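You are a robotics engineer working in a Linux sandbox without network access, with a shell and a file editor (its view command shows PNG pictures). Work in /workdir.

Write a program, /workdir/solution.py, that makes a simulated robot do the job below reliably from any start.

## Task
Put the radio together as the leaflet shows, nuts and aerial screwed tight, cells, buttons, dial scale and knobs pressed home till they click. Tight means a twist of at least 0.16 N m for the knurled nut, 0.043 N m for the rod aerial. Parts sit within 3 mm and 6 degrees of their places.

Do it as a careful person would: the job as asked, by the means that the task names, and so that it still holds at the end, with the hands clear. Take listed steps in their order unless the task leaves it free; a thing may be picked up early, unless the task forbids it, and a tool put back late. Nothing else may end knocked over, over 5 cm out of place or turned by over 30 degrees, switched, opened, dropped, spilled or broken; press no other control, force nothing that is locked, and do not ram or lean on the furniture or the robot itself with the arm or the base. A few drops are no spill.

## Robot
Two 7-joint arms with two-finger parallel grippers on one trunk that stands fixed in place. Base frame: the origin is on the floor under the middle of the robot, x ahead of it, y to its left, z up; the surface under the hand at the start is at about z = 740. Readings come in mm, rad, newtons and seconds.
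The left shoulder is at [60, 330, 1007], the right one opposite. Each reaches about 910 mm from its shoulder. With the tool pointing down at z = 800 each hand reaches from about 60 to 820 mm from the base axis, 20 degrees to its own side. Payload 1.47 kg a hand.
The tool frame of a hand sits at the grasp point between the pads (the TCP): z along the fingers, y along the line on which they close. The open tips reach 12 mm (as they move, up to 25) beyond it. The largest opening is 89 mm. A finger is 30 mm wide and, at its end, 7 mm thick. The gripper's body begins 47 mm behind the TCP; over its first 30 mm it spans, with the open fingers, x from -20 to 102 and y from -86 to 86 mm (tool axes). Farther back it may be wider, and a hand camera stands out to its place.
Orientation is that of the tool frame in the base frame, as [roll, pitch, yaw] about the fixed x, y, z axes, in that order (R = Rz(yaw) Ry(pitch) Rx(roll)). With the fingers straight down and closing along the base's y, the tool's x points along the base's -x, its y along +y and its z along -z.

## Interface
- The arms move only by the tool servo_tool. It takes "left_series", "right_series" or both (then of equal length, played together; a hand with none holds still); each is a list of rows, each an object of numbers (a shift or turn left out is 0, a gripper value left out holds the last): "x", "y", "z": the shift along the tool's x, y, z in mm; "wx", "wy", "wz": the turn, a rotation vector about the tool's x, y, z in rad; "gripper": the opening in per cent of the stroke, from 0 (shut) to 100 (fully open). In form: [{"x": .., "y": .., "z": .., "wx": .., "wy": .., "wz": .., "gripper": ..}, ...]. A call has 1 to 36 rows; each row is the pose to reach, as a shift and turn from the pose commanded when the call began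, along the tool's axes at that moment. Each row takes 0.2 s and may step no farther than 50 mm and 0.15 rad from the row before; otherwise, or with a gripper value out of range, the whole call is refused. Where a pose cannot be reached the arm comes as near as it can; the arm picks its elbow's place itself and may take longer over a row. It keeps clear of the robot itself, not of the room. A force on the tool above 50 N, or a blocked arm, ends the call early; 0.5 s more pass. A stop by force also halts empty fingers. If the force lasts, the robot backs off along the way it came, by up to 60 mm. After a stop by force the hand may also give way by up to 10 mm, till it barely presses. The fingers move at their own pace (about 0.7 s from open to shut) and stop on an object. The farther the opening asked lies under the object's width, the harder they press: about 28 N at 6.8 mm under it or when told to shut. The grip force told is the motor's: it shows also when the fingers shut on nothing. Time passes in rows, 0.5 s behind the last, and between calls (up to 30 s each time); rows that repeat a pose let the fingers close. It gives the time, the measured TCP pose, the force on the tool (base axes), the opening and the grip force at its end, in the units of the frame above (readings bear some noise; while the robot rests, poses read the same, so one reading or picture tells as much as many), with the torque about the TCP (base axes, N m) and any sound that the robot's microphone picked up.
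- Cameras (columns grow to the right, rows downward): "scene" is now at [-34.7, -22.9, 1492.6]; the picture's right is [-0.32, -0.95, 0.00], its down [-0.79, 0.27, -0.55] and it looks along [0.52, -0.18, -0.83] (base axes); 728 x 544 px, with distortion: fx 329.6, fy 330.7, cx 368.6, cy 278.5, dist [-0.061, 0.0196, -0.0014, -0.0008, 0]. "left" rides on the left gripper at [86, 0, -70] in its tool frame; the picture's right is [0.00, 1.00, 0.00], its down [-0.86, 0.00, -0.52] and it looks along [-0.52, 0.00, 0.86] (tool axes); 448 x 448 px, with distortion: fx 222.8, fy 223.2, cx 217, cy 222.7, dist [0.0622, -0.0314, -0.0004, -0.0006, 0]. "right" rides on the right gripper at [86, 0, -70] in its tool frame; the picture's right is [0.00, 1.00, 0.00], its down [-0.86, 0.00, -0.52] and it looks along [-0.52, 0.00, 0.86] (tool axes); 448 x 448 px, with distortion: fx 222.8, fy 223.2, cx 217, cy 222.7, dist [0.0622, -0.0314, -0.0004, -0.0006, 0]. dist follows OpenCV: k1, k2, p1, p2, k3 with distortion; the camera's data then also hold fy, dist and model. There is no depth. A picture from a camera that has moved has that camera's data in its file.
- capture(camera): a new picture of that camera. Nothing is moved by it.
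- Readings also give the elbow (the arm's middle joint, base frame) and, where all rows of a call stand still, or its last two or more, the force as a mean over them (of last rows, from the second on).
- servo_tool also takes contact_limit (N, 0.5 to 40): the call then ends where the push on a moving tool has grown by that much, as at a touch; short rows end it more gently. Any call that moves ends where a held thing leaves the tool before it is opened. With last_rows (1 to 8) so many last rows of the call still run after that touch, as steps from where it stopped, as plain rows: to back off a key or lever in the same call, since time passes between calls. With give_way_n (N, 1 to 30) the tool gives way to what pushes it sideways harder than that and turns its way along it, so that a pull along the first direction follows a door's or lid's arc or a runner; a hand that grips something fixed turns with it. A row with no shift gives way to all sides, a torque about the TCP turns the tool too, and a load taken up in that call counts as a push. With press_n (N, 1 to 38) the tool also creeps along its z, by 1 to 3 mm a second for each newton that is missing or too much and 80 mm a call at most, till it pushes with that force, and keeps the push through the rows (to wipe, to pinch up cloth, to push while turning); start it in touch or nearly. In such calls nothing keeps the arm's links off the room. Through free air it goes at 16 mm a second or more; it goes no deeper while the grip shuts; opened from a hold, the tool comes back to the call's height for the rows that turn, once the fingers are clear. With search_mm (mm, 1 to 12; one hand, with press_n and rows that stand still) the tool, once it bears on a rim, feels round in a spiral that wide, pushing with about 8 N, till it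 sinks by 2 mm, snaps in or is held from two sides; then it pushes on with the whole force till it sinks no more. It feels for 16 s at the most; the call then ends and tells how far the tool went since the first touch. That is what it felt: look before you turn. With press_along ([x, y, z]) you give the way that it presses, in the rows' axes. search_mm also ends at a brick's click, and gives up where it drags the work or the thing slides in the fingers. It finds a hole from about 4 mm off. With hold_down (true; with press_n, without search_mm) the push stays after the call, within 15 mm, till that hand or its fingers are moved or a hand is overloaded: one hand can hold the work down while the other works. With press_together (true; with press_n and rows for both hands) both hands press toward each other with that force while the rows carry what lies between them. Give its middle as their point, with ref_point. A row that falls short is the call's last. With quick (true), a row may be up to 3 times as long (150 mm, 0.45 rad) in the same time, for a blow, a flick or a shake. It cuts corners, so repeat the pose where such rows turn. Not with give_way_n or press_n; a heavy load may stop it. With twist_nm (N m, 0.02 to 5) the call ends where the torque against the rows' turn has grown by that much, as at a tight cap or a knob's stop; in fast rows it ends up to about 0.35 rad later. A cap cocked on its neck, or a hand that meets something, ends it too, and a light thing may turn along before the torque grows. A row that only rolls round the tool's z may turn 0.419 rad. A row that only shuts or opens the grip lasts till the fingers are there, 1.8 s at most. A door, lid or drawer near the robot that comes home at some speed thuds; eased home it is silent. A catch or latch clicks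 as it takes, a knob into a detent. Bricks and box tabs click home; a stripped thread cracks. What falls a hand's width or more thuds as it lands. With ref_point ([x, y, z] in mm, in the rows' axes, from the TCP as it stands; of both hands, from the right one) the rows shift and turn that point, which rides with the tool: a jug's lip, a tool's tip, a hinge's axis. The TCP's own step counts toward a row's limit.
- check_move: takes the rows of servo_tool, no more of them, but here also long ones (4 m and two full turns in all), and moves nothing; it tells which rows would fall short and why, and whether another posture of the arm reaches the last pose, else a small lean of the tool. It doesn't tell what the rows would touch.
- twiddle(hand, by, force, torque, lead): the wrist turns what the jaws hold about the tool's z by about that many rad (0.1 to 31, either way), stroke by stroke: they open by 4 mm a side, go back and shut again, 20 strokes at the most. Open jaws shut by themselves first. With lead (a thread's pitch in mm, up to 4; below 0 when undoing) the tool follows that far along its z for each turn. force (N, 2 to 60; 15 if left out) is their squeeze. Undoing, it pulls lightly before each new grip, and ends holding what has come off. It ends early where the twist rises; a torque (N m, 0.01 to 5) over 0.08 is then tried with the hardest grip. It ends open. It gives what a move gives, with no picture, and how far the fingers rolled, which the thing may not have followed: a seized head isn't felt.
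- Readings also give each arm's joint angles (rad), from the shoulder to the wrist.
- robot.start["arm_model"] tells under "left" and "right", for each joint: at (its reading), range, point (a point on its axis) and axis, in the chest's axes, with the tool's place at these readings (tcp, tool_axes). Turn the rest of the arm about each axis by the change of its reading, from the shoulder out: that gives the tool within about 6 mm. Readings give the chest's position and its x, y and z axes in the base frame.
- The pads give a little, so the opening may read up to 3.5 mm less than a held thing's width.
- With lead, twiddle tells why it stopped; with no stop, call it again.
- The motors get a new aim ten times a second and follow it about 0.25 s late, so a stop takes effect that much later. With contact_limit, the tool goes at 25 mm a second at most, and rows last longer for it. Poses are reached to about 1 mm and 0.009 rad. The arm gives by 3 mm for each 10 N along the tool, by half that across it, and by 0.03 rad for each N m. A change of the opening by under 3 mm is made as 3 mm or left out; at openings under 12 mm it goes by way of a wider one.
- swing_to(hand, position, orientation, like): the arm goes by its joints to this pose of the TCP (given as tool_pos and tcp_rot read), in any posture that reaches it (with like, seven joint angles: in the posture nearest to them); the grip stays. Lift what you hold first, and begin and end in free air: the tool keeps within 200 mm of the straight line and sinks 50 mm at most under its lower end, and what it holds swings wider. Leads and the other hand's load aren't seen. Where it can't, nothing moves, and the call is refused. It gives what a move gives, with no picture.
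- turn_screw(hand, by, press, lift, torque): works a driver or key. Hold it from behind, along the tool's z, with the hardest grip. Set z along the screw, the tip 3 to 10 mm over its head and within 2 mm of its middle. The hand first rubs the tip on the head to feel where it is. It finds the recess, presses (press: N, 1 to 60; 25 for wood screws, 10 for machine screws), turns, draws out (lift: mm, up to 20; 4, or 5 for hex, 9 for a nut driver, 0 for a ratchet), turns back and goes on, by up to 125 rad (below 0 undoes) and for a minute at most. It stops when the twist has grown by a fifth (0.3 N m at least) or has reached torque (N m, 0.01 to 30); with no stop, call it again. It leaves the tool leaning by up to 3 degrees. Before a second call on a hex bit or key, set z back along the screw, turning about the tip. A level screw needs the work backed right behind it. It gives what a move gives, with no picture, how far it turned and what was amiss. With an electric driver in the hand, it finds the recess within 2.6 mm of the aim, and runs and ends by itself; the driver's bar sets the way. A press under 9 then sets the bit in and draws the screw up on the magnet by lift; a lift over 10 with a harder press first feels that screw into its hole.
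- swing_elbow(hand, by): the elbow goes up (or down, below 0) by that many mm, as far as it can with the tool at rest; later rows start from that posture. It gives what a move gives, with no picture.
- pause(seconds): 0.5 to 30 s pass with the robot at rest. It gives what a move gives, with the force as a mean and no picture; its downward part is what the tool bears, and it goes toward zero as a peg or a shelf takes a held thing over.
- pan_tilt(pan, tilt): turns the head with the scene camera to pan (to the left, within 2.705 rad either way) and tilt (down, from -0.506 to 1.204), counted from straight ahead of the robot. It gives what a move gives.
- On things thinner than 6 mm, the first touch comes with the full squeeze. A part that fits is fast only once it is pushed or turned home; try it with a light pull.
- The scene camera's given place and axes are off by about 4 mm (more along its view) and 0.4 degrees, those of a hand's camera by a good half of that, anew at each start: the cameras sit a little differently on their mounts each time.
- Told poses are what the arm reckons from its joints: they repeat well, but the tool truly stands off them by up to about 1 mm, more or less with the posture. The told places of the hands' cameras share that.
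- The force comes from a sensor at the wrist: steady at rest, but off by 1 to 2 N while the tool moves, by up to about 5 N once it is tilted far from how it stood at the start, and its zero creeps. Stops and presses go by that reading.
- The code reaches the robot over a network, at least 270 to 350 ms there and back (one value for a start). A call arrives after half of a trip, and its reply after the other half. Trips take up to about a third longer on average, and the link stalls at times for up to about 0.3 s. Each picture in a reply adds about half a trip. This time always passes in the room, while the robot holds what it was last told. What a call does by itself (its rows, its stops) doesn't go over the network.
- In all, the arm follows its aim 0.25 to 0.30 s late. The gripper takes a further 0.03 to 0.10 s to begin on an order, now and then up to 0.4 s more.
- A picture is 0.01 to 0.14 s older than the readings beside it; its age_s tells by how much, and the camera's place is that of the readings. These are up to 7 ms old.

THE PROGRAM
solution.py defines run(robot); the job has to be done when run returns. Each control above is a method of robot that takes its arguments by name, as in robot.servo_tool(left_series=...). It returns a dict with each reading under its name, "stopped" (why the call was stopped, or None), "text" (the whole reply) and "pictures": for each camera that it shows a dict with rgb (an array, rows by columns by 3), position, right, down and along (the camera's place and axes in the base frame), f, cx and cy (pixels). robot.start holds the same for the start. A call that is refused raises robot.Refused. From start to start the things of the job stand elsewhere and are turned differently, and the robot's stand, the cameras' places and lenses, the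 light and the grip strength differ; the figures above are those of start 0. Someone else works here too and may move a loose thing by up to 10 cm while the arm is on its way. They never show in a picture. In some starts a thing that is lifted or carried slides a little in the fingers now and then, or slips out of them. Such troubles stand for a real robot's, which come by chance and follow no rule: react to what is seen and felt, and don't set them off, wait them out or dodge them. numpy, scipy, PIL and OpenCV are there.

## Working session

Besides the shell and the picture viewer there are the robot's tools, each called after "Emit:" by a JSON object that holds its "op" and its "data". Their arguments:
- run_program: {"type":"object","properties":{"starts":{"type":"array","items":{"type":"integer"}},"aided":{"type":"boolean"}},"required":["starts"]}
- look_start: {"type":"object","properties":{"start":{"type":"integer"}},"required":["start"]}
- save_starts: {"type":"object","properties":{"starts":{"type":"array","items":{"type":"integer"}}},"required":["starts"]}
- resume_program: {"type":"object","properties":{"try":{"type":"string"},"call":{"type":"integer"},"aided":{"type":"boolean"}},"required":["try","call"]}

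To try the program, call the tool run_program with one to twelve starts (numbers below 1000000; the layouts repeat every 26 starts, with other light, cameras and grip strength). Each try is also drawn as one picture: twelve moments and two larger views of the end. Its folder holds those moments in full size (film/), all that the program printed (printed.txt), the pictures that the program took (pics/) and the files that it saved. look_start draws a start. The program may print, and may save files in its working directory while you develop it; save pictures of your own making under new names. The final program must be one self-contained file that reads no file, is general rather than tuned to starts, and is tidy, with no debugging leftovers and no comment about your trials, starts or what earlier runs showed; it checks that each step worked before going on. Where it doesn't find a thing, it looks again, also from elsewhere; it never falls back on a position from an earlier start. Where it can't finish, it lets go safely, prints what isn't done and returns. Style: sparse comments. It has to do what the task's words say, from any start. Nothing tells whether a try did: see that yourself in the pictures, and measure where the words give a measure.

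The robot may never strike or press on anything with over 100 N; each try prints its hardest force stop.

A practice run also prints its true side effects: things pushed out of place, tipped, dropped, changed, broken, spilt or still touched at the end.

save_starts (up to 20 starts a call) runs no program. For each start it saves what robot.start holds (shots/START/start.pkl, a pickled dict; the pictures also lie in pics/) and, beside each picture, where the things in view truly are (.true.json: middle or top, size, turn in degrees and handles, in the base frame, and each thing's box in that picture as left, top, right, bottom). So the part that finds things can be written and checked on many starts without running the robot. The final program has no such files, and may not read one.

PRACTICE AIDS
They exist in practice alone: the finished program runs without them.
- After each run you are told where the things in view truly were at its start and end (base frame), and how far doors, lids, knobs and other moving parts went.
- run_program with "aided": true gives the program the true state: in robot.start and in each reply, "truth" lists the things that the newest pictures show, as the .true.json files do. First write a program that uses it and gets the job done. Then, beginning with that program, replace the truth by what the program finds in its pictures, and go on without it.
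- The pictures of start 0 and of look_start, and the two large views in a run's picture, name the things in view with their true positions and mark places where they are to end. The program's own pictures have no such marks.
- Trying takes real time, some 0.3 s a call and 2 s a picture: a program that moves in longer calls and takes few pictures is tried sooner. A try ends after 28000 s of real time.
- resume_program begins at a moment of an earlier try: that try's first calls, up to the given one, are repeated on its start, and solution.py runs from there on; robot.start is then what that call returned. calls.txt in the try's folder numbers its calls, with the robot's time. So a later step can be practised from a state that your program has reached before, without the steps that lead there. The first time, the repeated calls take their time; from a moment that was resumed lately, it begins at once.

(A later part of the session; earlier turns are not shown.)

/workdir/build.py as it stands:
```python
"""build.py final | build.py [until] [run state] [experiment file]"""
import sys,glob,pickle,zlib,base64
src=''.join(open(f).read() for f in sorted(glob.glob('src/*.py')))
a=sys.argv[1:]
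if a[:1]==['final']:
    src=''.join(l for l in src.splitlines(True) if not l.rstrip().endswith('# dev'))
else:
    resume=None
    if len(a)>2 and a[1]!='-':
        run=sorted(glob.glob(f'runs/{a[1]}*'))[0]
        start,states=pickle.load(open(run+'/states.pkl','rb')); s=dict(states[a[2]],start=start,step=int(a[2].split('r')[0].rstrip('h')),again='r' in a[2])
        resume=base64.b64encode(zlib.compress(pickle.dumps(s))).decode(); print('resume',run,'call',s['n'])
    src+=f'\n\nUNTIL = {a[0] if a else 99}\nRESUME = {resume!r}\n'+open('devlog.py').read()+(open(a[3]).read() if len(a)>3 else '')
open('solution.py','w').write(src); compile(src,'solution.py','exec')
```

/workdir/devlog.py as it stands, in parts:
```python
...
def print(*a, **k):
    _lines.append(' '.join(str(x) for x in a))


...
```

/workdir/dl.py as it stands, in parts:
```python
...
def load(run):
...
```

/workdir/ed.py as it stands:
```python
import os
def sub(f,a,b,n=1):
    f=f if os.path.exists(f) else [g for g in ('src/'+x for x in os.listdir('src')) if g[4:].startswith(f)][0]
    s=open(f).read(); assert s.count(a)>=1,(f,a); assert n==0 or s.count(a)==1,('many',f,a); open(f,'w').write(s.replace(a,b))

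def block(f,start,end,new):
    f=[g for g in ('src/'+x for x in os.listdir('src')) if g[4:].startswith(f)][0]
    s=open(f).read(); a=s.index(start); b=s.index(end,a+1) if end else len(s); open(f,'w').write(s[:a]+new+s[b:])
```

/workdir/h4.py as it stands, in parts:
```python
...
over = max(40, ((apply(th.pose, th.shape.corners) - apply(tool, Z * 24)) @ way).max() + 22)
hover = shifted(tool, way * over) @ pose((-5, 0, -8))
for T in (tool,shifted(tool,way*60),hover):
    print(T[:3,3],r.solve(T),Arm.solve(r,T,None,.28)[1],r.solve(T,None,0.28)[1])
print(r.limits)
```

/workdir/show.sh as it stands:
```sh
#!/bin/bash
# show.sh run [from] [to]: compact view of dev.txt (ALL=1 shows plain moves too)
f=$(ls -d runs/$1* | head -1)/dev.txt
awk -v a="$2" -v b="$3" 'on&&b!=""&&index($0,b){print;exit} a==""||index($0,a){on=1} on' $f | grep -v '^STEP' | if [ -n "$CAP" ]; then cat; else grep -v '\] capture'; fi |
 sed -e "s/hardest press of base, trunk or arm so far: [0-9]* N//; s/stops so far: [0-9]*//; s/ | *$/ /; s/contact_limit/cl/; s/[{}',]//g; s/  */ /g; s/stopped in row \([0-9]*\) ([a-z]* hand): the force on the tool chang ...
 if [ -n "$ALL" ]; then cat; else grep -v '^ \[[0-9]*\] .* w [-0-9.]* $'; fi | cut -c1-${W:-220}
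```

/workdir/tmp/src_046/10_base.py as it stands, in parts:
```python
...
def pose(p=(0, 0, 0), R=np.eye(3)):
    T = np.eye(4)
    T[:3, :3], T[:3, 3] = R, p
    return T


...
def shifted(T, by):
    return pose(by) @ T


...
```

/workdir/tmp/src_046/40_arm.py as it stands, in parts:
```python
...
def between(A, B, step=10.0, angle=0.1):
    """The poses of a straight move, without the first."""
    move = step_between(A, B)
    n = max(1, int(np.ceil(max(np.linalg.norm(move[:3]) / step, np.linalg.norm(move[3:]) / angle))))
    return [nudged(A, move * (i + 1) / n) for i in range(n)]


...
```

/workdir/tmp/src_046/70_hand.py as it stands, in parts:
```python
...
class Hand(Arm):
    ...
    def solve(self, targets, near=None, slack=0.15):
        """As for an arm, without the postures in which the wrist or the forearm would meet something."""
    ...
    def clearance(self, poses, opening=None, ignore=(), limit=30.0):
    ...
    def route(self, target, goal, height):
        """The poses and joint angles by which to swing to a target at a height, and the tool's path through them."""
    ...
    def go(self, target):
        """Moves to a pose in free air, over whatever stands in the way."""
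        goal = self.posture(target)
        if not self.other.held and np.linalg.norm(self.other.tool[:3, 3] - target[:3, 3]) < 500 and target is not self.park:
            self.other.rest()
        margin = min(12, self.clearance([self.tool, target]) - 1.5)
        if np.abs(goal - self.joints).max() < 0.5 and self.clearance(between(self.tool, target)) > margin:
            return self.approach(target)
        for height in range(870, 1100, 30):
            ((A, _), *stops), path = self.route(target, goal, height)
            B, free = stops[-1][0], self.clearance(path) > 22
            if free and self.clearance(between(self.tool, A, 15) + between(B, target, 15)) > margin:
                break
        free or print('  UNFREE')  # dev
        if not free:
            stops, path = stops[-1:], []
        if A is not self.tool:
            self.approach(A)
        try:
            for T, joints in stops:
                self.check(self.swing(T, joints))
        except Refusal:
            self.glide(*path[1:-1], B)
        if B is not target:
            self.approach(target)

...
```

```bash
cd /workdir && for r in 040_start74 040_start76 042_start79 042_start80 042_start85 044_start103 044_start92 044_start93 046_start102 038_start70; do echo "## $r"; ALL=1 ./show.sh $r | grep -B1 -A3 UNFREE | cut -c1-90; done; grep "^ *\[19[12]\]" runs/046_start100/dev.txt | cut -c1-500
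```

```text
## 040_start74
 [86] 182.6 servo l 3 [414.9 -92.8 1003.0] F [-0.1 -0.1 -0.1] w 41.5 
 UNFREE
 tight [7. 7. 7. 7. 7. 6. 1. -2. -3.]
 [87] 184.1 servo l 2 [414.9 -92.3 1051.8] F [-0.4 0.1 -0.7] w 41.5 
 [88] 186.2 servo l 6 cl: 6 [414.9 -91.9 1079.5] F [-0.8 1.1 -1.2] w 41.5 
## 040_start76
 [155] 322.0 servo r 1 g76 [330.0 -640.0 1060.2] F [-0.1 -0.1 0.0] w 76.0 
 UNFREE
 [156] 323.3 servo r 1 [330.1 -640.0 1079.7] F [0.3 0.2 0.2] w 76.0 
 [157] 326.2 swing r [438.4 -138.9 1098.2] F [-0.3 -0.4 -0.6] w 76.0 
 [159] 328.3 servo r 3 [464.8 -185.4 1039.0] F [-0.1 -0.4 -0.3] w 76.0 
## 042_start79
 [75] 173.3 servo r 1 g76 [330.2 -640.0 1059.5] F [-0.2 0.3 0.3] w 75.6 
 UNFREE
 [76] 174.6 servo r 1 [330.0 -639.9 1079.9] F [-0.2 0.4 0.2] w 75.6 
 [77] 178.4 swing r [425.3 -54.7 1087.0] F [0.1 0.8 0.7] w 75.6 
 [79] 180.6 servo r 3 [396.3 -72.6 1014.6] F [-0.1 1.0 1.0] w 75.6 
## 042_start80
 [75] 170.9 servo r 1 g76 [330.4 -640.3 1060.1] F [0.6 -0.4 0.2] w 75.7 
 UNFREE
 [76] 172.2 servo r 1 [330.3 -640.3 1080.0] F [0.6 -0.1 0.0] w 75.7 
 [77] 174.3 swing r [476.7 -183.2 1084.2] F [1.2 -0.4 -0.2] w 75.7 
 [79] 176.4 servo r 3 [508.1 -191.1 1011.7] F [1.3 -0.1 0.1] w 75.9 
## 042_start85
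 [75] 168.9 servo r 1 g76 [329.8 -639.6 1059.7] F [-0.3 0.0 -0.3] w 76.0 
 UNFREE
 [76] 170.2 servo r 1 [329.8 -639.6 1079.3] F [-0.1 0.0 -0.2] w 76.0 
 [77] 173.4 swing r [485.4 -169.9 1083.5] F [0.0 -0.1 -0.3] w 76.0 
 [79] 176.2 servo r 3 [506.6 -192.3 1011.4] F [-0.2 -0.1 -0.3] w 76.0 
## 044_start103
 [94] 203.0 servo r 1 g76 [329.9 -640.1 1060.1] F [0.0 0.1 0.3] w 75.9 
 UNFREE
 [95] 204.3 servo r 1 [329.9 -639.9 1079.9] F [0.0 0.3 0.0] w 75.9 
 [96] 208.0 swing r [426.3 -54.0 1086.5] F [0.1 -2.6 -0.4] w 75.9 
 [98] 210.0 servo r 3 [396.5 -71.8 1015.7] F [-0.1 -2.7 -0.5] w 75.9 
## 044_start92
 [169] 343.8 servo r 1 g76 [329.5 -639.6 1060.3] F [-0.3 -0.2 -0.1] w 76.0 
 UNFREE
 [170] 345.1 servo r 1 [329.4 -639.6 1080.1] F [-0.2 -0.5 -0.1] w 76.0 
 [171] 348.7 swing r [438.3 -140.9 1098.8] F [-1.4 0.3 -0.3] w 76.0 
 [173] 351.6 servo r 3 [464.4 -186.2 1039.6] F [-1.1 0.1 -0.6] w 76.0 
## 044_start93
 [82] 187.8 servo r 1 g76 [330.1 -639.7 1060.2] F [-0.2 -0.3 -0.5] w 76.0 
 UNFREE
 [83] 189.1 servo r 1 [330.0 -639.8 1079.8] F [-0.2 0.0 -0.8] w 76.0 
 [84] 191.5 swing r [474.8 -172.2 1086.0] F [1.4 -0.9 0.6] w 76.0 
 UNFREE
 [86] 193.4 swing r [503.9 -189.6 1079.7] F [1.5 -0.9 0.6] w 76.0 
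 [87] 194.7 servo r 2 [504.2 -189.7 1015.1] F [1.7 -0.8 0.9] w 76.0 
 [89] 196.6 pause r seconds: 0.5 [504.1 -189.6 1014.4] F [1.6 -0.7 0.3] w 76.0 
## 046_start102
 [116] 232.7 servo r 1 g76 [329.6 -639.8 1060.5] F [-0.1 0.0 -0.6] w 75.9 
 UNFREE
 [117] 233.9 servo r 1 [329.8 -639.8 1080.0] F [0.1 -0.3 -1.0] w 75.9 
 [118] 236.6 swing r [438.1 -139.0 1096.8] F [0.3 -0.3 -1.3] w 75.9 
 [120] 238.5 servo r 3 [464.2 -185.8 1038.0] F [-0.2 -0.1 -0.8] w 75.9 
## 038_start70
 fetch transformer 
 UNFREE
 [633] 1213.7 servo r 5 [501.6 -778.0 1079.4] F [-0.1 0.0 -0.7] w 30.7 
 [634] 1218.3 swing r [366.5 -769.5 1080.6] F [0.5 -0.2 0.0] w 30.7 
 tight [7. 7. 7. 7. 7. 7. 7. 7. 7. 7. 7. 7. 7. 7. 7. 4. -1. -1. -0. 1. 2. 3. 4. 5. 6. 7. 7
--
transformer: no hand can get at the transformer
 UNFREE
 tight [7. 7. 7. 7. 7. 6. 5. 4. 3. 2. 1. -0. -1. -1. 4. 7. 7. 7. 7. 7. 7. 7. 7. 7. 7. 7. 7
 [638] 1230.9 servo r 2 [366.3 -769.4 853.9] F [0.5 -0.1 0.1] w 30.7 
 [639] 1239.1 servo r 36 cl: 6 [366.8 -769.6 1031.1] F [0.4 -0.2 -0.1] w 30.7 
--
 locate transformer False
 UNFREE
 [650] 1263.8 servo r 8 [378.7 -676.3 1080.5] F [0.4 0.0 -0.2] w 30.7 
 [651] 1267.7 swing r [367.5 -630.8 1080.3] F [0.3 -0.1 0.0] w 30.7 
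 [652] 1269.6 servo r 5 [367.6 -629.8 909.4] F [0.2 -0.2 -0.1] w 30.7 
    [191] 361.3 servo r 6 {'contact_limit': 5}  [632.4, -256.0, 777.4] F [-0.6, -0.2, 0.9] w 43.7 stopped in row 6 (right hand): the force on the tool changed by as much as was asked; the commanded pose now lies on the row's line, as far along as the tool got
    [192] 362.7 servo r 1 {'contact_limit': 5}  [632.2, -256.0, 777.7] F [-0.5, -0.6, 0.7] w 43.7 stopped in row 1 (right hand): the force on the tool changed by as much as was asked; the commanded pose now lies on the row's line, as far along as the tool got
```

```bash
cd /workdir && python3 - <<'E'
from ed import *
block('70',"        for height in range(870, 1100, 30):\n            ((A, _), *stops)","        if A is not self.tool:",'''        routes = []
        for height in range(870, 1100, 30):
            ((A, _), *stops), path = self.route(target, goal, height)
            B, room = stops[-1][0], self.clearance(path)
            spare = min(room - 22, self.clearance(between(self.tool, A, 15) + between(B, target, 15)) - margin) if room > 3 else -99
            routes.append((spare, height, A, B, *((stops, path) if room > 22 else (stops[-1:], []))))
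            if spare > 0:
                break
        spare, _, A, B, stops, path = max(routes, key=lambda route: route[:2])
        spare > 0 or print('  UNFREE', [round(route[0]) for route in routes])  # dev
''')
sub('70',"        spare, _, A, B, stops, path = max","        *_, A, B, stops, path = max")
sub('70',"spare > 0 or print","routes[-1][0] > 0 or print")
sub('90',"""        hover = shifted(tool, way * over) @ pose((-5, 0, -8))
""","""        hover = shifted(tool, way * over) @ pose((-5, 0, -8))
        if np.isinf(hand.solve(hover)[1][0]):
            hover = shifted(tool, way * (over + 5))
""")
E
grep -n "def go" -A32 src/70_hand.py; python3 -c "
import pickle
s,st=pickle.load(open('runs/046_start100/states.pkl','rb')); print(list(st))"; python3 build.py 2 046_start100 1
```

```text
127:    def go(self, target):
128-        """Moves to a pose in free air, over whatever stands in the way."""
129-        goal = self.posture(target)
130-        if not self.other.held and np.linalg.norm(self.other.tool[:3, 3] - target[:3, 3]) < 500 and target is not self.park:
131-            self.other.rest()
132-        margin = min(12, self.clearance([self.tool, target]) - 1.5)
133-        if np.abs(goal - self.joints).max() < 0.5 and self.clearance(between(self.tool, target)) > margin:
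134-            return self.approach(target)
135-        routes = []
136-        for height in range(870, 1100, 30):
137-            ((A, _), *stops), path = self.route(target, goal, height)
138-            B, room = stops[-1][0], self.clearance(path)
139-            spare = min(room - 22, self.clearance(between(self.tool, A, 15) + between(B, target, 15)) - margin) if room > 3 else -99
140-            routes.append((spare, height, A, B, *((stops, path) if room > 22 else (stops[-1:], []))))
141-            if spare > 0:
142-                break
143-        *_, A, B, stops, path = max(routes, key=lambda route: route[:2])
144-        routes[-1][0] > 0 or print('  UNFREE', [round(route[0]) for route in routes])  # dev
145-        if A is not self.tool:
146-            self.approach(A)
147-        try:
148-            for T, joints in stops:
149-                self.check(self.swing(T, joints))
150-        except Refusal:
151-            self.glide(*path[1:-1], B)
152-        if B is not target:
153-            self.approach(target)
154-
155-    def rest(self):
156-        if gap(self.tool, self.park)[0] > 20:
157-            self.go(self.park)
158-
159-    def look(self, target=None):
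['0', '0h', '1', '1r1', '1h', '1r2', '2', '2h', '3', '3h', '4', '4r1', '4r2', '4r3', '4h', '5', '5h', '6', '6h', '7', '7h', '8', '8h', '9', '9h', '10', '10h', '11', '11h', '12', '12h', '13', '13h', '14', '14h', '15', '15h', '16', '16h', '17', '17h', '18', '18h', '19', '19h']
resume runs/046_start100 call 60
```

```bash
cd /workdir && python3 - <<'E'
from ed import *
block('70',"            B, room = stops[-1][0], self.clearance(path)","        if A is not self.tool:",'''            B, room = stops[-1][0], self.clearance(path)
            if room > 5:
                spare = min(room - 22, self.clearance(between(self.tool, A, 15) + between(B, target, 15)) - margin)
            else:
                spare, stops, path = -99, stops[-1:], []
            routes.append((spare + height / 50, A, B, stops, path))
            if spare > 0:
                break
        _, A, B, stops, path = max(routes, key=lambda route: route[0])
        spare > 0 or print('  UNFREE', [round(route[0] - 17.4 - 0.6 * k) for k, route in enumerate(routes)])  # dev
''')
E
python3 build.py 2 046_start100 1
```

```text
resume runs/046_start100 call 60
```

Emit:
{"op": "resume_program", "data": {"try": "046_start100", "call": 60, "aided": true}}

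```text
start 100: the program ran to its end; ended at 212 s after 38 calls; force stops 0; side effects: none; picture: runs/048_start100/film.png
truly, at the start (base frame, mm): radio chassis middle [561.0, -285.0, 796.0], turned -92.0 degrees; transformer middle [478.0, -128.0, 759.0], turned 164.0 degrees; square speaker middle [841.0, 80.0, 750.0], turned 65.0 degrees; amplifier board middle [654.0, -13.0, 783.0], turned -90.0 degrees; tuner board middle [655.0, -89.0, 778.0], turned -90.0 degrees; ferrite rod middle [713.0, 198.0, 746.0], turned -7.0 degrees; radio cabinet middle [721.0, -552.0, 784.0], turned 158.0 degrees; control panel middle [436.0, -506.0, 750.0], turned 79.0 degrees; carrying handle middle [720.0, -139.0, 758.0], turned 90.0 degrees; radio cell middle [670.0, -323.0, 753.0], turned 99.0 degrees; radio cell middle [298.0, -264.0, 753.0], turned 92.0 degrees; radio cell middle [312.0, 1.0, 753.0], turned -175.0 degrees; knurled nut middle [729.0, 88.0, 746.0], turned 8.0 degrees; knurled nut middle [435.0, -252.0, 746.0], turned -51.0 degrees; red band button middle [478.0, -267.0, 746.0], turned -14.0 degrees; yellow band button middle [479.0, -221.0, 746.0], turned 32.0 degrees
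truly, at the end (base frame, mm): radio chassis middle [561.0, -285.0, 796.0], turned -92.0 degrees; transformer middle [564.0, -244.0, 762.0], turned 88.0 degrees; square speaker middle [537.0, -247.0, 780.0], turned 178.0 degrees; amplifier board middle [654.0, -13.0, 783.0], turned -90.0 degrees; tuner board middle [655.0, -89.0, 778.0], turned -90.0 degrees; ferrite rod middle [713.0, 198.0, 746.0], turned -7.0 degrees; radio cabinet middle [721.0, -552.0, 784.0], turned 158.0 degrees; control panel middle [436.0, -506.0, 750.0], turned 79.0 degrees; carrying handle middle [720.0, -139.0, 758.0], turned 90.0 degrees; radio cell middle [670.0, -323.0, 753.0], turned 99.0 degrees; radio cell middle [298.0, -264.0, 753.0], turned 92.0 degrees; radio cell middle [312.0, 1.0, 753.0], turned -175.0 degrees; knurled nut middle [729.0, 88.0, 746.0], turned 8.0 degrees; knurled nut middle [435.0, -252.0, 746.0], turned -51.0 degrees; red band button middle [478.0, -267.0, 746.0], turned -14.0 degrees; yellow band button middle [479.0, -221.0, 746.0], turned 32.0 degrees
1 done;  ; real 83 cpu 4 MB 141 calls 98 in calls 80
```

```bash
cd /workdir && ALL=1 ./show.sh 048_start100 " passed " "load kept" | cut -c1-200; rm -rf tmp/src_049; cp -r src tmp/src_049; python3 build.py
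```

```text
 passed [0.97 -1.82 -0.27 -44.01 10.31 -3.64]
 [82] 181.2 servo r 1 [444.0 -195.5 1012.2] F [0.1 -0.1 -0.9] w 76.0 
 [83] 183.7 servo r 8 cl: 5 [448.5 -180.3 979.6] F [-0.2 0.2 -0.6] w 76.0 
 [84] 185.4 servo r 2 g0 [448.4 -180.2 979.5] F [0.1 -0.2 -0.3] w 58.1 
 [85] 186.8 servo l 2 g42 [440.5 -137.4 973.6] F [0.5 1.0 -0.5] w 41.4 
 [86] 188.3 servo l 3 [413.8 -93.0 1003.6] F [0.3 0.9 -0.7] w 41.4 
 UNFREE [-7 -7 -7 -7 -7 -10 -99 -99]
 [87] 190.7 swing l [538.5 296.1 1038.5] F [0.5 0.1 0.2] w 41.4 
 [88] 192.8 swing l [299.4 429.9 1060.1] F [0.4 0.4 0.1] w 41.4 
 [89] 196.0 swing r [527.4 -246.6 923.1] F [0.1 -0.1 0.0] w 58.1 
 load kept 0.51 free 0.64 [0.45 0.01 0.39 -7.5 51.42 1.45]
```

Emit:
{"op": "run_program", "data": {"starts": [105,106,107,108,109,110,111,112,113]}}

```text
start 105: the program ran to its end; ended at 1544 s after 672 calls; force stops 0; side effects: none; picture: runs/049_start105/film.png
truly, at the start (base frame, mm): radio chassis middle [440.0, -455.0, 796.0], turned -162.0 degrees; transformer middle [705.0, -51.0, 751.0], turned 3.0 degrees; square speaker middle [755.0, 3.0, 750.0], turned 37.0 degrees; amplifier board middle [654.0, -113.0, 783.0], turned -90.0 degrees; tuner board middle [655.0, -189.0, 778.0], turned -90.0 degrees; ferrite rod middle [739.0, -244.0, 746.0], turned -79.0 degrees; radio cabinet middle [657.0, -698.0, 784.0], turned -41.0 degrees; control panel middle [382.0, -668.0, 750.0], turned -138.0 degrees; carrying handle middle [654.0, -407.0, 758.0], turned -94.0 degrees; radio cell middle [335.0, -75.0, 753.0], turned -140.0 degrees; radio cell middle [606.0, -231.0, 761.0], turned 173.0 degrees; radio cell middle [593.0, 103.0, 753.0], turned -7.0 degrees; knurled nut middle [704.0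, -118.0, 746.0], turned 39.0 degrees; knurled nut middle [476.0, 52.0, 746.0], turned 94.0 degrees; red band button middle [330.0, -8.0, 746.0], turned 137.0 degrees; yellow band button middle [515.0, -11.0, 754.0], turned -126.0 degrees
truly, at the end (base frame, mm): radio chassis middle [441.0, -455.0, 796.0], turned -161.0 degrees; square speaker middle [470.0, -419.0, 780.0], turned 109.0 degrees; amplifier board middle [403.0, -460.0, 786.0], turned -161.0 degrees; radio cabinet middle [442.0, -455.0, 790.0], turned -161.0 degrees; control panel middle [442.0, -454.0, 839.0], turned -162.0 degrees; carrying handle middle [442.0, -455.0, 856.0], turned 19.0 degrees; knurled nut middle [513.0, -431.0, 848.0], turned -158.0 degrees; knurled nut middle [370.0, -479.0, 848.0], turned 26.0 degrees; red band button middle [502.0, -465.0, 845.0], turned 8.0 degrees; yellow band button middle [478.0, -473.0, 845.0], turned 137.0 degrees; blue band button middle [453.0, -481.0, 845.0], turned 81.0 degrees; volume knob middle [490.0, -409.0, 847.0], turned 15.0 degrees; tuning knob middle [376.0, -447.0, 847.0], turned 1.0 degrees; dial scale middle [433.0, -428.0, 850.0], turned -162.0 degrees; rod aerial middle [409.0, -496.0, 895.0], turned -94.0 degrees; battery carton middle [455.0, 418.0, 748.0], turned -95.0 degrees
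20 done;  ; real 2918 cpu 69 MB 443 calls 672 in calls 2767

start 106: the program ran to its end; ended at 1465 s after 640 calls; force stops 0; side effects: none; picture: runs/049_start106/film.png
truly, at the start (base frame, mm): radio chassis middle [501.0, -410.0, 796.0], turned -136.0 degrees; transformer middle [425.0, -288.0, 751.0], turned -162.0 degrees; square speaker middle [738.0, 25.0, 750.0], turned 171.0 degrees; amplifier board middle [654.0, -63.0, 783.0], turned -90.0 degrees; tuner board middle [655.0, -139.0, 778.0], turned -90.0 degrees; ferrite rod middle [590.0, -97.0, 754.0], turned 123.0 degrees; radio cabinet middle [764.0, -614.0, 784.0], turned -153.0 degrees; control panel middle [515.0, -677.0, 750.0], turned -174.0 degrees; carrying handle middle [647.0, -429.0, 758.0], turned -97.0 degrees; radio cell middle [572.0, 57.0, 761.0], turned 12.0 degrees; radio cell middle [537.0, 142.0, 753.0], turned -81.0 degrees; radio cell middle [704.0, 108.0, 753.0], turned -43.0 degrees; knurled nut middle [713.0, -351.0, 746.0], turned -113.0 degrees; knurled nut middle [329.0, -208.0, 746.0], turned 90.0 degrees; red band button middle [602.0, -186.0, 754.0], turned 52.0 degrees; yellow band button middle [691.0, -239.0, 746.0], turned 46.0 degrees
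truly, at the end (base frame, mm): radio chassis middle [498.0, -411.0, 796.0], turned -137.0 degrees; square speaker middle [508.0, -367.0, 780.0], turned 43.0 degrees; amplifier board middle [465.0, -432.0, 786.0], turned -137.0 degrees; radio cabinet middle [498.0, -411.0, 790.0], turned -137.0 degrees; control panel middle [498.0, -411.0, 839.0], turned -137.0 degrees; carrying handle middle [498.0, -412.0, 856.0], turned 43.0 degrees; radio cell middle [476.0, -466.0, 764.0], turned -136.0 degrees; knurled nut middle [552.0, -360.0, 848.0], turned -137.0 degrees; knurled nut middle [443.0, -463.0, 848.0], turned 31.0 degrees; red band button middle [557.0, -395.0, 845.0], turned -19.0 degrees; blue band button middle [520.0, -431.0, 845.0], turned -158.0 degrees; volume knob middle [523.0, -349.0, 847.0], turned 55.0 degrees; tuning knob middle [435.0, -432.0, 847.0], turned -22.0 degrees; dial scale middle [479.0, -390.0, 850.0], turned -136.0 degrees; rod aerial middle [486.0, -462.0, 895.0], turned -110.0 degrees; battery carton middle [455.0, 468.0, 748.0], turned -95.0 degrees
20 done;  ; real 2889 cpu 87 MB 451 calls 640 in calls 2709

start 107: the program ran to its end; ended at 1527 s after 670 calls; force stops 0; side effects: none; picture: runs/049_start107/film.png
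truly, at the start (base frame, mm): radio chassis middle [529.0, -406.0, 796.0], turned -86.0 degrees; transformer middle [701.0, -393.0, 751.0], turned -133.0 degrees; square speaker middle [551.0, 13.0, 758.0], turned -154.0 degrees; amplifier board middle [654.0, -113.0, 783.0], turned -90.0 degrees; tuner board middle [655.0, -189.0, 778.0], turned -90.0 degrees; ferrite rod middle [798.0, -28.0, 746.0], turned 81.0 degrees; radio cabinet middle [703.0, -673.0, 784.0], turned -103.0 degrees; control panel middle [386.0, -711.0, 750.0], turned 10.0 degrees; carrying handle middle [645.0, -467.0, 758.0], turned -78.0 degrees; radio cell middle [752.0, -46.0, 753.0], turned 101.0 degrees; radio cell middle [316.0, 10.0, 753.0], turned 7.0 degrees; radio cell middle [535.0, -265.0, 761.0], turned 149.0 degrees; knurled nut middle [478.0, -95.0, 754.0], turned 171.0 degrees; knurled nut middle [404.0, -195.0, 746.0], turned 49.0 degrees; red band button middle [381.0, -22.0, 746.0], turned -15.0 degrees; yellow band button middle [405.0, 37.0, 746.0], turned -32.0 degrees
truly, at the end (base frame, mm): radio chassis middle [527.0, -405.0, 796.0], turned -89.0 degrees; square speaker middle [501.0, -367.0, 780.0], turned -179.0 degrees; radio cabinet middle [527.0, -405.0, 790.0], turned -89.0 degrees; control panel middle [527.0, -405.0, 839.0], turned -89.0 degrees; carrying handle middle [527.0, -405.0, 856.0], turned -89.0 degrees; radio cell middle [553.0, -458.0, 764.0], turned -89.0 degrees; knurled nut middle [528.0, -480.0, 848.0], turned 95.0 degrees; knurled nut middle [525.0, -330.0, 848.0], turned 16.0 degrees; red band button middle [555.0, -350.0, 845.0], turned -64.0 degrees; yellow band button middle [555.0, -376.0, 845.0], turned -80.0 degrees; volume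 knob middle [498.0, -345.0, 847.0], turned -66.0 degrees; tuning knob middle [500.0, -465.0, 847.0], turned -18.0 degrees; dial scale middle [499.0, -405.0, 850.0], turned -89.0 degrees; rod aerial middle [556.0, -448.0, 895.0], turned -89.0 degrees; battery carton middle [455.0, 418.0, 748.0], turned -95.0 degrees; brown return box right front ear middle [438.0, 515.0, 741.0], turned to -0.0 degrees (shut 90.0, open 0.0)
truly, parts that move: brown return box right front ear turns from 90 (shut) to 0 (open) degrees: -0 at the start, -0 to -0 on the way, -0 at the end
20 done;  ; real 2993 cpu 70 MB 451 calls 670 in calls 2837

start 108: the program ran to its end; ended at 1539 s after 662 calls; force stops 0; side effects: none; picture: runs/049_start108/film.png
truly, at the start (base frame, mm): radio chassis middle [552.0, -324.0, 796.0], turned -77.0 degrees; transformer middle [627.0, 58.0, 759.0], turned 24.0 degrees; square speaker middle [568.0, 40.0, 761.0], turned 81.0 degrees; amplifier board middle [654.0, -13.0, 783.0], turned -90.0 degrees; tuner board middle [655.0, -89.0, 778.0], turned -90.0 degrees; ferrite rod middle [505.0, 214.0, 746.0], turned 106.0 degrees; radio cabinet middle [632.0, -570.0, 784.0], turned -9.0 degrees; control panel middle [338.0, -487.0, 750.0], turned 80.0 degrees; carrying handle middle [359.0, -330.0, 758.0], turned 12.0 degrees; radio cell middle [364.0, 141.0, 753.0], turned -173.0 degrees; radio cell middle [715.0, -312.0, 753.0], turned -63.0 degrees; radio cell middle [285.0, -129.0, 753.0], turned -127.0 degrees; knurled nut middle [818.0, -60.0, 746.0], turned -162.0 degrees; knurled nut middle [772.0, -94.0, 746.0], turned 133.0 degrees; red band button middle [575.0, -120.0, 754.0], turned -179.0 degrees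; yellow band button middle [285.0, 45.0, 746.0], turned -171.0 degrees
truly, at the end (base frame, mm): radio chassis middle [542.0, -324.0, 796.0], turned -86.0 degrees; square speaker middle [515.0, -288.0, 780.0], turned 94.0 degrees; amplifier board middle [537.0, -363.0, 786.0], turned -86.0 degrees; tuner board middle [512.0, -366.0, 781.0], turned -86.0 degrees; radio cabinet middle [542.0, -324.0, 790.0], turned -86.0 degrees; control panel middle [542.0, -324.0, 839.0], turned -86.0 degrees; carrying handle middle [543.0, -324.0, 856.0], turned -86.0 degrees; radio cell middle [571.0, -375.0, 764.0], turned -86.0 degrees; knurled nut middle [547.0, -399.0, 848.0], turned -58.0 degrees; knurled nut middle [537.0, -249.0, 848.0], turned -50.0 degrees; red band button middle [568.0, -268.0, 845.0], turned 129.0 degrees; yellow band button middle [569.0, -294.0, 845.0], turned 143.0 degrees; blue band button middle [571.0, -320.0, 845.0], turned -106.0 degrees; volume knob middle [510.0, -266.0, 847.0], turned -169.0 degrees; tuning knob middle [519.0, -386.0, 847.0], turned -50.0 degrees; dial scale middle [515.0, -326.0, 850.0], turned -86.0 degrees
20 done;  ; real 2983 cpu 75 MB 454 calls 662 in calls 2826

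start 109: the program ran to its end; ended at 1524 s after 648 calls; force stops 0; side effects: none; picture: runs/049_start109/film.png
truly, at the start (base frame, mm): radio chassis middle [419.0, -288.0, 796.0], turned -67.0 degrees; transformer middle [732.0, 83.0, 751.0], turned 26.0 degrees; square speaker middle [360.0, 96.0, 750.0], turned -112.0 degrees; amplifier board middle [654.0, -13.0, 783.0], turned -90.0 degrees; tuner board middle [655.0, -89.0, 778.0], turned -90.0 degrees; ferrite rod middle [804.0, 28.0, 746.0], turned -160.0 degrees; radio cabinet middle [703.0, -617.0, 784.0], turned 100.0 degrees; control panel middle [431.0, -552.0, 750.0], turned -156.0 degrees; carrying handle middle [645.0, -295.0, 758.0], turned -90.0 degrees; radio cell middle [529.0, -120.0, 761.0], turned -35.0 degrees; radio cell middle [700.0, -281.0, 753.0], turned -56.0 degrees; radio cell middle [376.0, -142.0, 753.0], turned 52.0 degrees; knurled nut middle [364.0, -74.0, 746.0], turned 111.0 degrees; knurled nut middle [320.0, -127.0, 746.0], turned 157.0 degrees; red band button middle [460.0, 113.0, 754.0], turned -85.0 degrees; yellow band button middle [538.0, -344.0, 746.0], turned -47.0 degrees
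truly, at the end (base frame, mm): radio chassis middle [416.0, -288.0, 796.0], turned -67.0 degrees; square speaker middle [379.0, -263.0, 780.0], turned 23.0 degrees; radio cabinet middle [416.0, -288.0, 790.0], turned -68.0 degrees; control panel middle [416.0, -288.0, 839.0], turned -68.0 degrees; carrying handle middle [416.0, -288.0, 856.0], turned 113.0 degrees; knurled nut middle [445.0, -357.0, 848.0], turned 41.0 degrees; knurled nut middle [387.0, -219.0, 848.0], turned 116.0 degrees; red band button middle [422.0, -227.0, 845.0], turned -102.0 degrees; yellow band button middle [432.0, -251.0, 845.0], turned -16.0 degrees; blue band button middle [442.0, -275.0, 845.0], turned -143.0 degrees; volume knob middle [367.0, -243.0, 847.0], turned -35.0 degrees; tuning knob middle [413.0, -354.0, 847.0], turned -57.0 degrees; dial scale middle [390.0, -298.0, 850.0], turned -68.0 degrees; rod aerial middle [459.0, -317.0, 895.0], turned -109.0 degrees; battery carton middle [455.0, 518.0, 748.0], turned -95.0 degrees; brown return box right front ear middle [438.0, 615.0, 741.0], turned to -0.0 degrees (shut 90.0, open 0.0)
truly, parts that move: brown return box right front ear turns from 90 (shut) to 0 (open) degrees: -0 at the start, -0 to -0 on the way, -0 at the end
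20 done;  ; real 2830 cpu 72 MB 451 calls 648 in calls 2682

start 110: the program ran to its end; ended at 1798 s after 823 calls; force stops 0; side effects: none; picture: runs/049_start110/film.png
truly, at the start (base frame, mm): radio chassis middle [537.0, -304.0, 796.0], turned -84.0 degrees; transformer middle [765.0, 36.0, 751.0], turned 123.0 degrees; square speaker middle [591.0, -129.0, 761.0], turned -171.0 degrees; amplifier board middle [654.0, -13.0, 783.0], turned -90.0 degrees; tuner board middle [655.0, -89.0, 778.0], turned -90.0 degrees; ferrite rod middle [411.0, -3.0, 749.0], turned 30.0 degrees; radio cabinet middle [722.0, -603.0, 784.0], turned 86.0 degrees; control panel middle [466.0, -537.0, 750.0], turned 15.0 degrees; carrying handle middle [664.0, -340.0, 758.0], turned 73.0 degrees; radio cell middle [828.0, 43.0, 753.0], turned -83.0 degrees; radio cell middle [421.0, 170.0, 753.0], turned -74.0 degrees; radio cell middle [393.0, 62.0, 753.0], turned 172.0 degrees; knurled nut middle [586.0, -42.0, 754.0], turned 101.0 degrees; knurled nut middle [324.0, -200.0, 746.0], turned -97.0 degrees; red band button middle [658.0, 185.0, 746.0], turned -40.0 degrees; yellow band button middle [481.0, -128.0, 754.0], turned 13.0 degrees
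truly, at the end (base frame, mm): radio chassis middle [531.0, -304.0, 796.0], turned -86.0 degrees; radio cabinet middle [531.0, -304.0, 790.0], turned -86.0 degrees; control panel middle [531.0, -304.0, 839.0], turned -86.0 degrees; carrying handle middle [531.0, -305.0, 856.0], turned -85.0 degrees; knurled nut middle [537.0, -379.0, 848.0], turned 58.0 degrees; knurled nut middle [525.0, -229.0, 848.0], turned -132.0 degrees; red band button middle [556.0, -248.0, 845.0], turned -114.0 degrees; volume knob middle [498.0, -246.0, 847.0], turned 145.0 degrees; tuning knob middle [507.0, -366.0, 847.0], turned 138.0 degrees; dial scale middle [503.0, -306.0, 850.0], turned -86.0 degrees; rod aerial middle [563.0, -346.0, 895.0], turned -92.0 degrees; battery carton middle [455.0, 518.0, 748.0], turned -95.0 degrees; brown return box right front ear middle [438.0, 615.0, 741.0], turned to -0.0 degrees (shut 90.0, open 0.0); earphone case middle [580.0, 513.0, 750.0], turned -90.0 degrees; brown return box right side middle [528.0, 615.0, 741.0], turned to 0.0 degrees (shut 90.0, open 0.0); brown return box inner wall middle [390.0, 728.0, 741.0], turned to 0.0 degrees (shut 90.0, open 0.0)
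truly, parts that move: brown return box right front ear turns from 90 (shut) to 0 (open) degrees: -0 at the start, -0 to -0 on the way, -0 at the end; brown return box right side turns from 90 (shut) to 0 (open) degrees: 0 at the start, 0 to 0 on the way, 0 at the end; brown return box inner wall turns from 90 (shut) to 0 (open) degrees: 0 at the start, 0 to 0 on the way, 0 at the end
20 done; speaker: the speaker has slipped out of the left hand / tuner: the tuner has slipped out of the right hand / cell: the cell has slipped out of the right hand / handle: the handle has slipped out of the right hand / handle: the handle has slipped out of the right hand ; real 3401 cpu 90 MB 451 calls 823 in calls 3226

start 111: the program ran to its end; ended at 1703 s after 754 calls; force stops 0; side effects: none; picture: runs/049_start111/film.png
truly, at the start (base frame, mm): radio chassis middle [443.0, -304.0, 796.0], turned 95.0 degrees; transformer middle [620.0, -26.0, 759.0], turned 87.0 degrees; square speaker middle [757.0, 74.0, 750.0], turned -121.0 degrees; amplifier board middle [654.0, -13.0, 783.0], turned -90.0 degrees; tuner board middle [655.0, -89.0, 778.0], turned -90.0 degrees; ferrite rod middle [534.0, 65.0, 754.0], turned -90.0 degrees; radio cabinet middle [698.0, -600.0, 784.0], turned 120.0 degrees; control panel middle [464.0, -510.0, 750.0], turned -49.0 degrees; carrying handle middle [658.0, -284.0, 758.0], turned -143.0 degrees; radio cell middle [623.0, 65.0, 761.0], turned 42.0 degrees; radio cell middle [561.0, 180.0, 753.0], turned 162.0 degrees; radio cell middle [595.0, -158.0, 761.0], turned -24.0 degrees; knurled nut middle [401.0, -143.0, 746.0], turned -88.0 degrees; knurled nut middle [323.0, -12.0, 746.0], turned -177.0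 degrees; red band button middle [488.0, -48.0, 754.0], turned -56.0 degrees; yellow band button middle [439.0, 38.0, 748.0], turned -91.0 degrees
truly, at the end (base frame, mm): radio chassis middle [434.0, -300.0, 796.0], turned 88.0 degrees; radio cabinet middle [434.0, -300.0, 790.0], turned 88.0 degrees; control panel middle [433.0, -300.0, 839.0], turned 88.0 degrees; carrying handle middle [433.0, -300.0, 856.0], turned 88.0 degrees; knurled nut middle [431.0, -375.0, 848.0], turned -125.0 degrees; knurled nut middle [437.0, -226.0, 848.0], turned 115.0 degrees; red band button middle [402.0, -353.0, 845.0], turned -84.0 degrees; yellow band button middle [403.0, -327.0, 845.0], turned 165.0 degrees; blue band button middle [404.0, -301.0, 845.0], turned 144.0 degrees; volume knob middle [459.0, -361.0, 847.0], turned -107.0 degrees; tuning knob middle [464.0, -241.0, 847.0], turned -137.0 degrees; dial scale middle [461.0, -301.0, 850.0], turned 88.0 degrees; rod aerial middle [406.0, -255.0, 895.0], turned -103.0 degrees; battery carton middle [455.0, 518.0, 748.0], turned -95.0 degrees; brown return box right front ear middle [438.0, 615.0, 741.0], turned to -0.0 degrees (shut 90.0, open 0.0); earphone case middle [580.0, 513.0, 750.0], turned -90.0 degrees
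truly, parts that move: brown return box right front ear turns from 90 (shut) to 0 (open) degrees: -0 at the start, -0 to -0 on the way, -0 at the end
20 done; cell: the cell has slipped out of the right hand / volume knob: the volume knob has slipped out of the right hand ; real 3190 cpu 101 MB 451 calls 754 in calls 3007

start 112: the program ran to its end; ended at 2016 s after 999 calls; force stops 0; side effects: ra key blue on the floor; picture: runs/049_start112/film.png
truly, at the start (base frame, mm): radio chassis middle [366.0, -276.0, 796.0], turned 145.0 degrees; transformer middle [426.0, 193.0, 751.0], turned -157.0 degrees; square speaker middle [672.0, 170.0, 750.0], turned -15.0 degrees; amplifier board middle [654.0, -13.0, 783.0], turned -90.0 degrees; tuner board middle [655.0, -89.0, 778.0], turned -90.0 degrees; ferrite rod middle [479.0, 41.0, 755.0], turned 17.0 degrees; radio cabinet middle [631.0, -578.0, 784.0], turned 12.0 degrees; control panel middle [426.0, -573.0, 750.0], turned 118.0 degrees; carrying handle middle [488.0, -419.0, 758.0], turned -19.0 degrees; radio cell middle [582.0, 31.0, 761.0], turned 93.0 degrees; radio cell middle [382.0, -137.0, 753.0], turned 90.0 degrees; radio cell middle [680.0, -306.0, 753.0], turned -100.0 degrees; knurled nut middle [579.0, -269.0, 746.0], turned 10.0 degrees; knurled nut middle [486.0, 90.0, 754.0], turned 145.0 degrees; red band button middle [561.0, 168.0, 746.0], turned -105.0 degrees; yellow band button middle [660.0, -208.0, 746.0], turned 10.0 degrees
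truly, at the end (base frame, mm): radio chassis middle [365.0, -275.0, 796.0], turned 144.0 degrees; radio cabinet middle [365.0, -275.0, 790.0], turned 144.0 degrees; control panel middle [365.0, -275.0, 839.0], turned 144.0 degrees; carrying handle middle [365.0, -274.0, 856.0], turned -36.0 degrees; knurled nut middle [426.0, -319.0, 848.0], turned -9.0 degrees; knurled nut middle [305.0, -230.0, 848.0], turned 37.0 degrees; red band button middle [392.0, -330.0, 845.0], turned -92.0 degrees; yellow band button middle [371.0, -315.0, 845.0], turned -9.0 degrees; volume knob middle [491.0, -148.0, 756.0], turned -109.0 degrees; tuning knob middle [824.0, 38.0, 748.0], turned -153.0 degrees; dial scale middle [534.0, -41.0, 758.0], turned -90.0 degrees; rod aerial middle [658.0, -149.0, 802.0], turned -90.0 degrees; battery carton middle [455.0, 518.0, 748.0], turned -95.0 degrees; brown return box right front ear middle [438.0, 615.0, 741.0], turned to -0.0 degrees (shut 90.0, open 0.0); earphone case middle [580.0, 513.0, 750.0], turned -90.0 degrees; brown return box right side middle [528.0, 615.0, 741.0], turned to 0.0 degrees (shut 90.0, open 0.0)
truly, parts that move: brown return box right front ear turns from 90 (shut) to 0 (open) degrees: -0 at the start, -0 to -0 on the way, -0 at the end; brown return box right side turns from 90 (shut) to 0 (open) degrees: 0 at the start, 0 to 0 on the way, 0 at the end
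15 done; nut: the nut has slipped out of the right hand / blue button: the blue button has slipped out of the left hand / blue button: the blue button is nowhere to be seen / blue button: the blue button is nowhere to be seen / blue button: the blue button is nowhere to be seen / blue button: the blue button is nowhere to be seen / blue button: the blue button is nowhere to be seen / blue button: the blue  ; real 2890 cpu 97 MB 450 calls 999 in calls 2721

start 113: the program ran to its end; ended at 1634 s after 705 calls; force stops 0; side effects: none; picture: runs/049_start113/film.png
truly, at the start (base frame, mm): radio chassis middle [439.0, -344.0, 796.0], turned -112.0 degrees; transformer middle [584.0, 50.0, 759.0], turned 137.0 degrees; square speaker middle [689.0, 198.0, 750.0], turned -172.0 degrees; amplifier board middle [654.0, -13.0, 783.0], turned -90.0 degrees; tuner board middle [655.0, -89.0, 778.0], turned -90.0 degrees; ferrite rod middle [518.0, 98.0, 754.0], turned -98.0 degrees; radio cabinet middle [606.0, -546.0, 784.0], turned -82.0 degrees; control panel middle [428.0, -600.0, 750.0], turned 89.0 degrees; carrying handle middle [625.0, -221.0, 758.0], turned 8.0 degrees; radio cell middle [638.0, 171.0, 753.0], turned -50.0 degrees; radio cell middle [705.0, -77.0, 753.0], turned -104.0 degrees; radio cell middle [409.0, -48.0, 753.0], turned 147.0 degrees; knurled nut middle [770.0, 66.0, 746.0], turned -42.0 degrees; knurled nut middle [469.0, -9.0, 754.0], turned -98.0 degrees; red band button middle [551.0, -98.0, 754.0], turned 164.0 degrees; yellow band button middle [700.0, -173.0, 746.0], turned 129.0 degrees
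truly, at the end (base frame, mm): radio chassis middle [440.0, -342.0, 796.0], turned -113.0 degrees; radio cabinet middle [440.0, -342.0, 790.0], turned -113.0 degrees; control panel middle [439.0, -342.0, 839.0], turned -113.0 degrees; carrying handle middle [439.0, -342.0, 856.0], turned -113.0 degrees; knurled nut middle [411.0, -411.0, 848.0], turned 6.0 degrees; knurled nut middle [469.0, -273.0, 848.0], turned -144.0 degrees; red band button middle [487.0, -303.0, 845.0], turned 36.0 degrees; blue band button middle [467.0, -351.0, 845.0], turned -36.0 degrees; volume knob middle [437.0, -276.0, 847.0], turned -80.0 degrees; tuning knob middle [390.0, -387.0, 847.0], turned -174.0 degrees; dial scale middle [414.0, -331.0, 850.0], turned -113.0 degrees; rod aerial middle [449.0, -394.0, 895.0], turned -115.0 degrees; battery carton middle [455.0, 518.0, 748.0], turned -95.0 degrees; brown return box right front ear middle [438.0, 615.0, 741.0], turned to -0.0 degrees (shut 90.0, open 0.0); earphone case middle [580.0, 513.0, 750.0], turned -90.0 degrees; brown return box right side middle [528.0, 615.0, 741.0], turned to 0.0 degrees (shut 90.0, open 0.0)
truly, parts that move: brown return box right front ear turns from 90 (shut) to 0 (open) degrees: -0 at the start, -0 to -0 on the way, -0 at the end; brown return box right side turns from 90 (shut) to 0 (open) degrees: 0 at the start, 0 to 0 on the way, 0 at the end
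20 done; handle: the handle has slipped out of the right hand / handle: the left hand met something over the handle ; real 3079 cpu 73 MB 450 calls 705 in calls 2922
```

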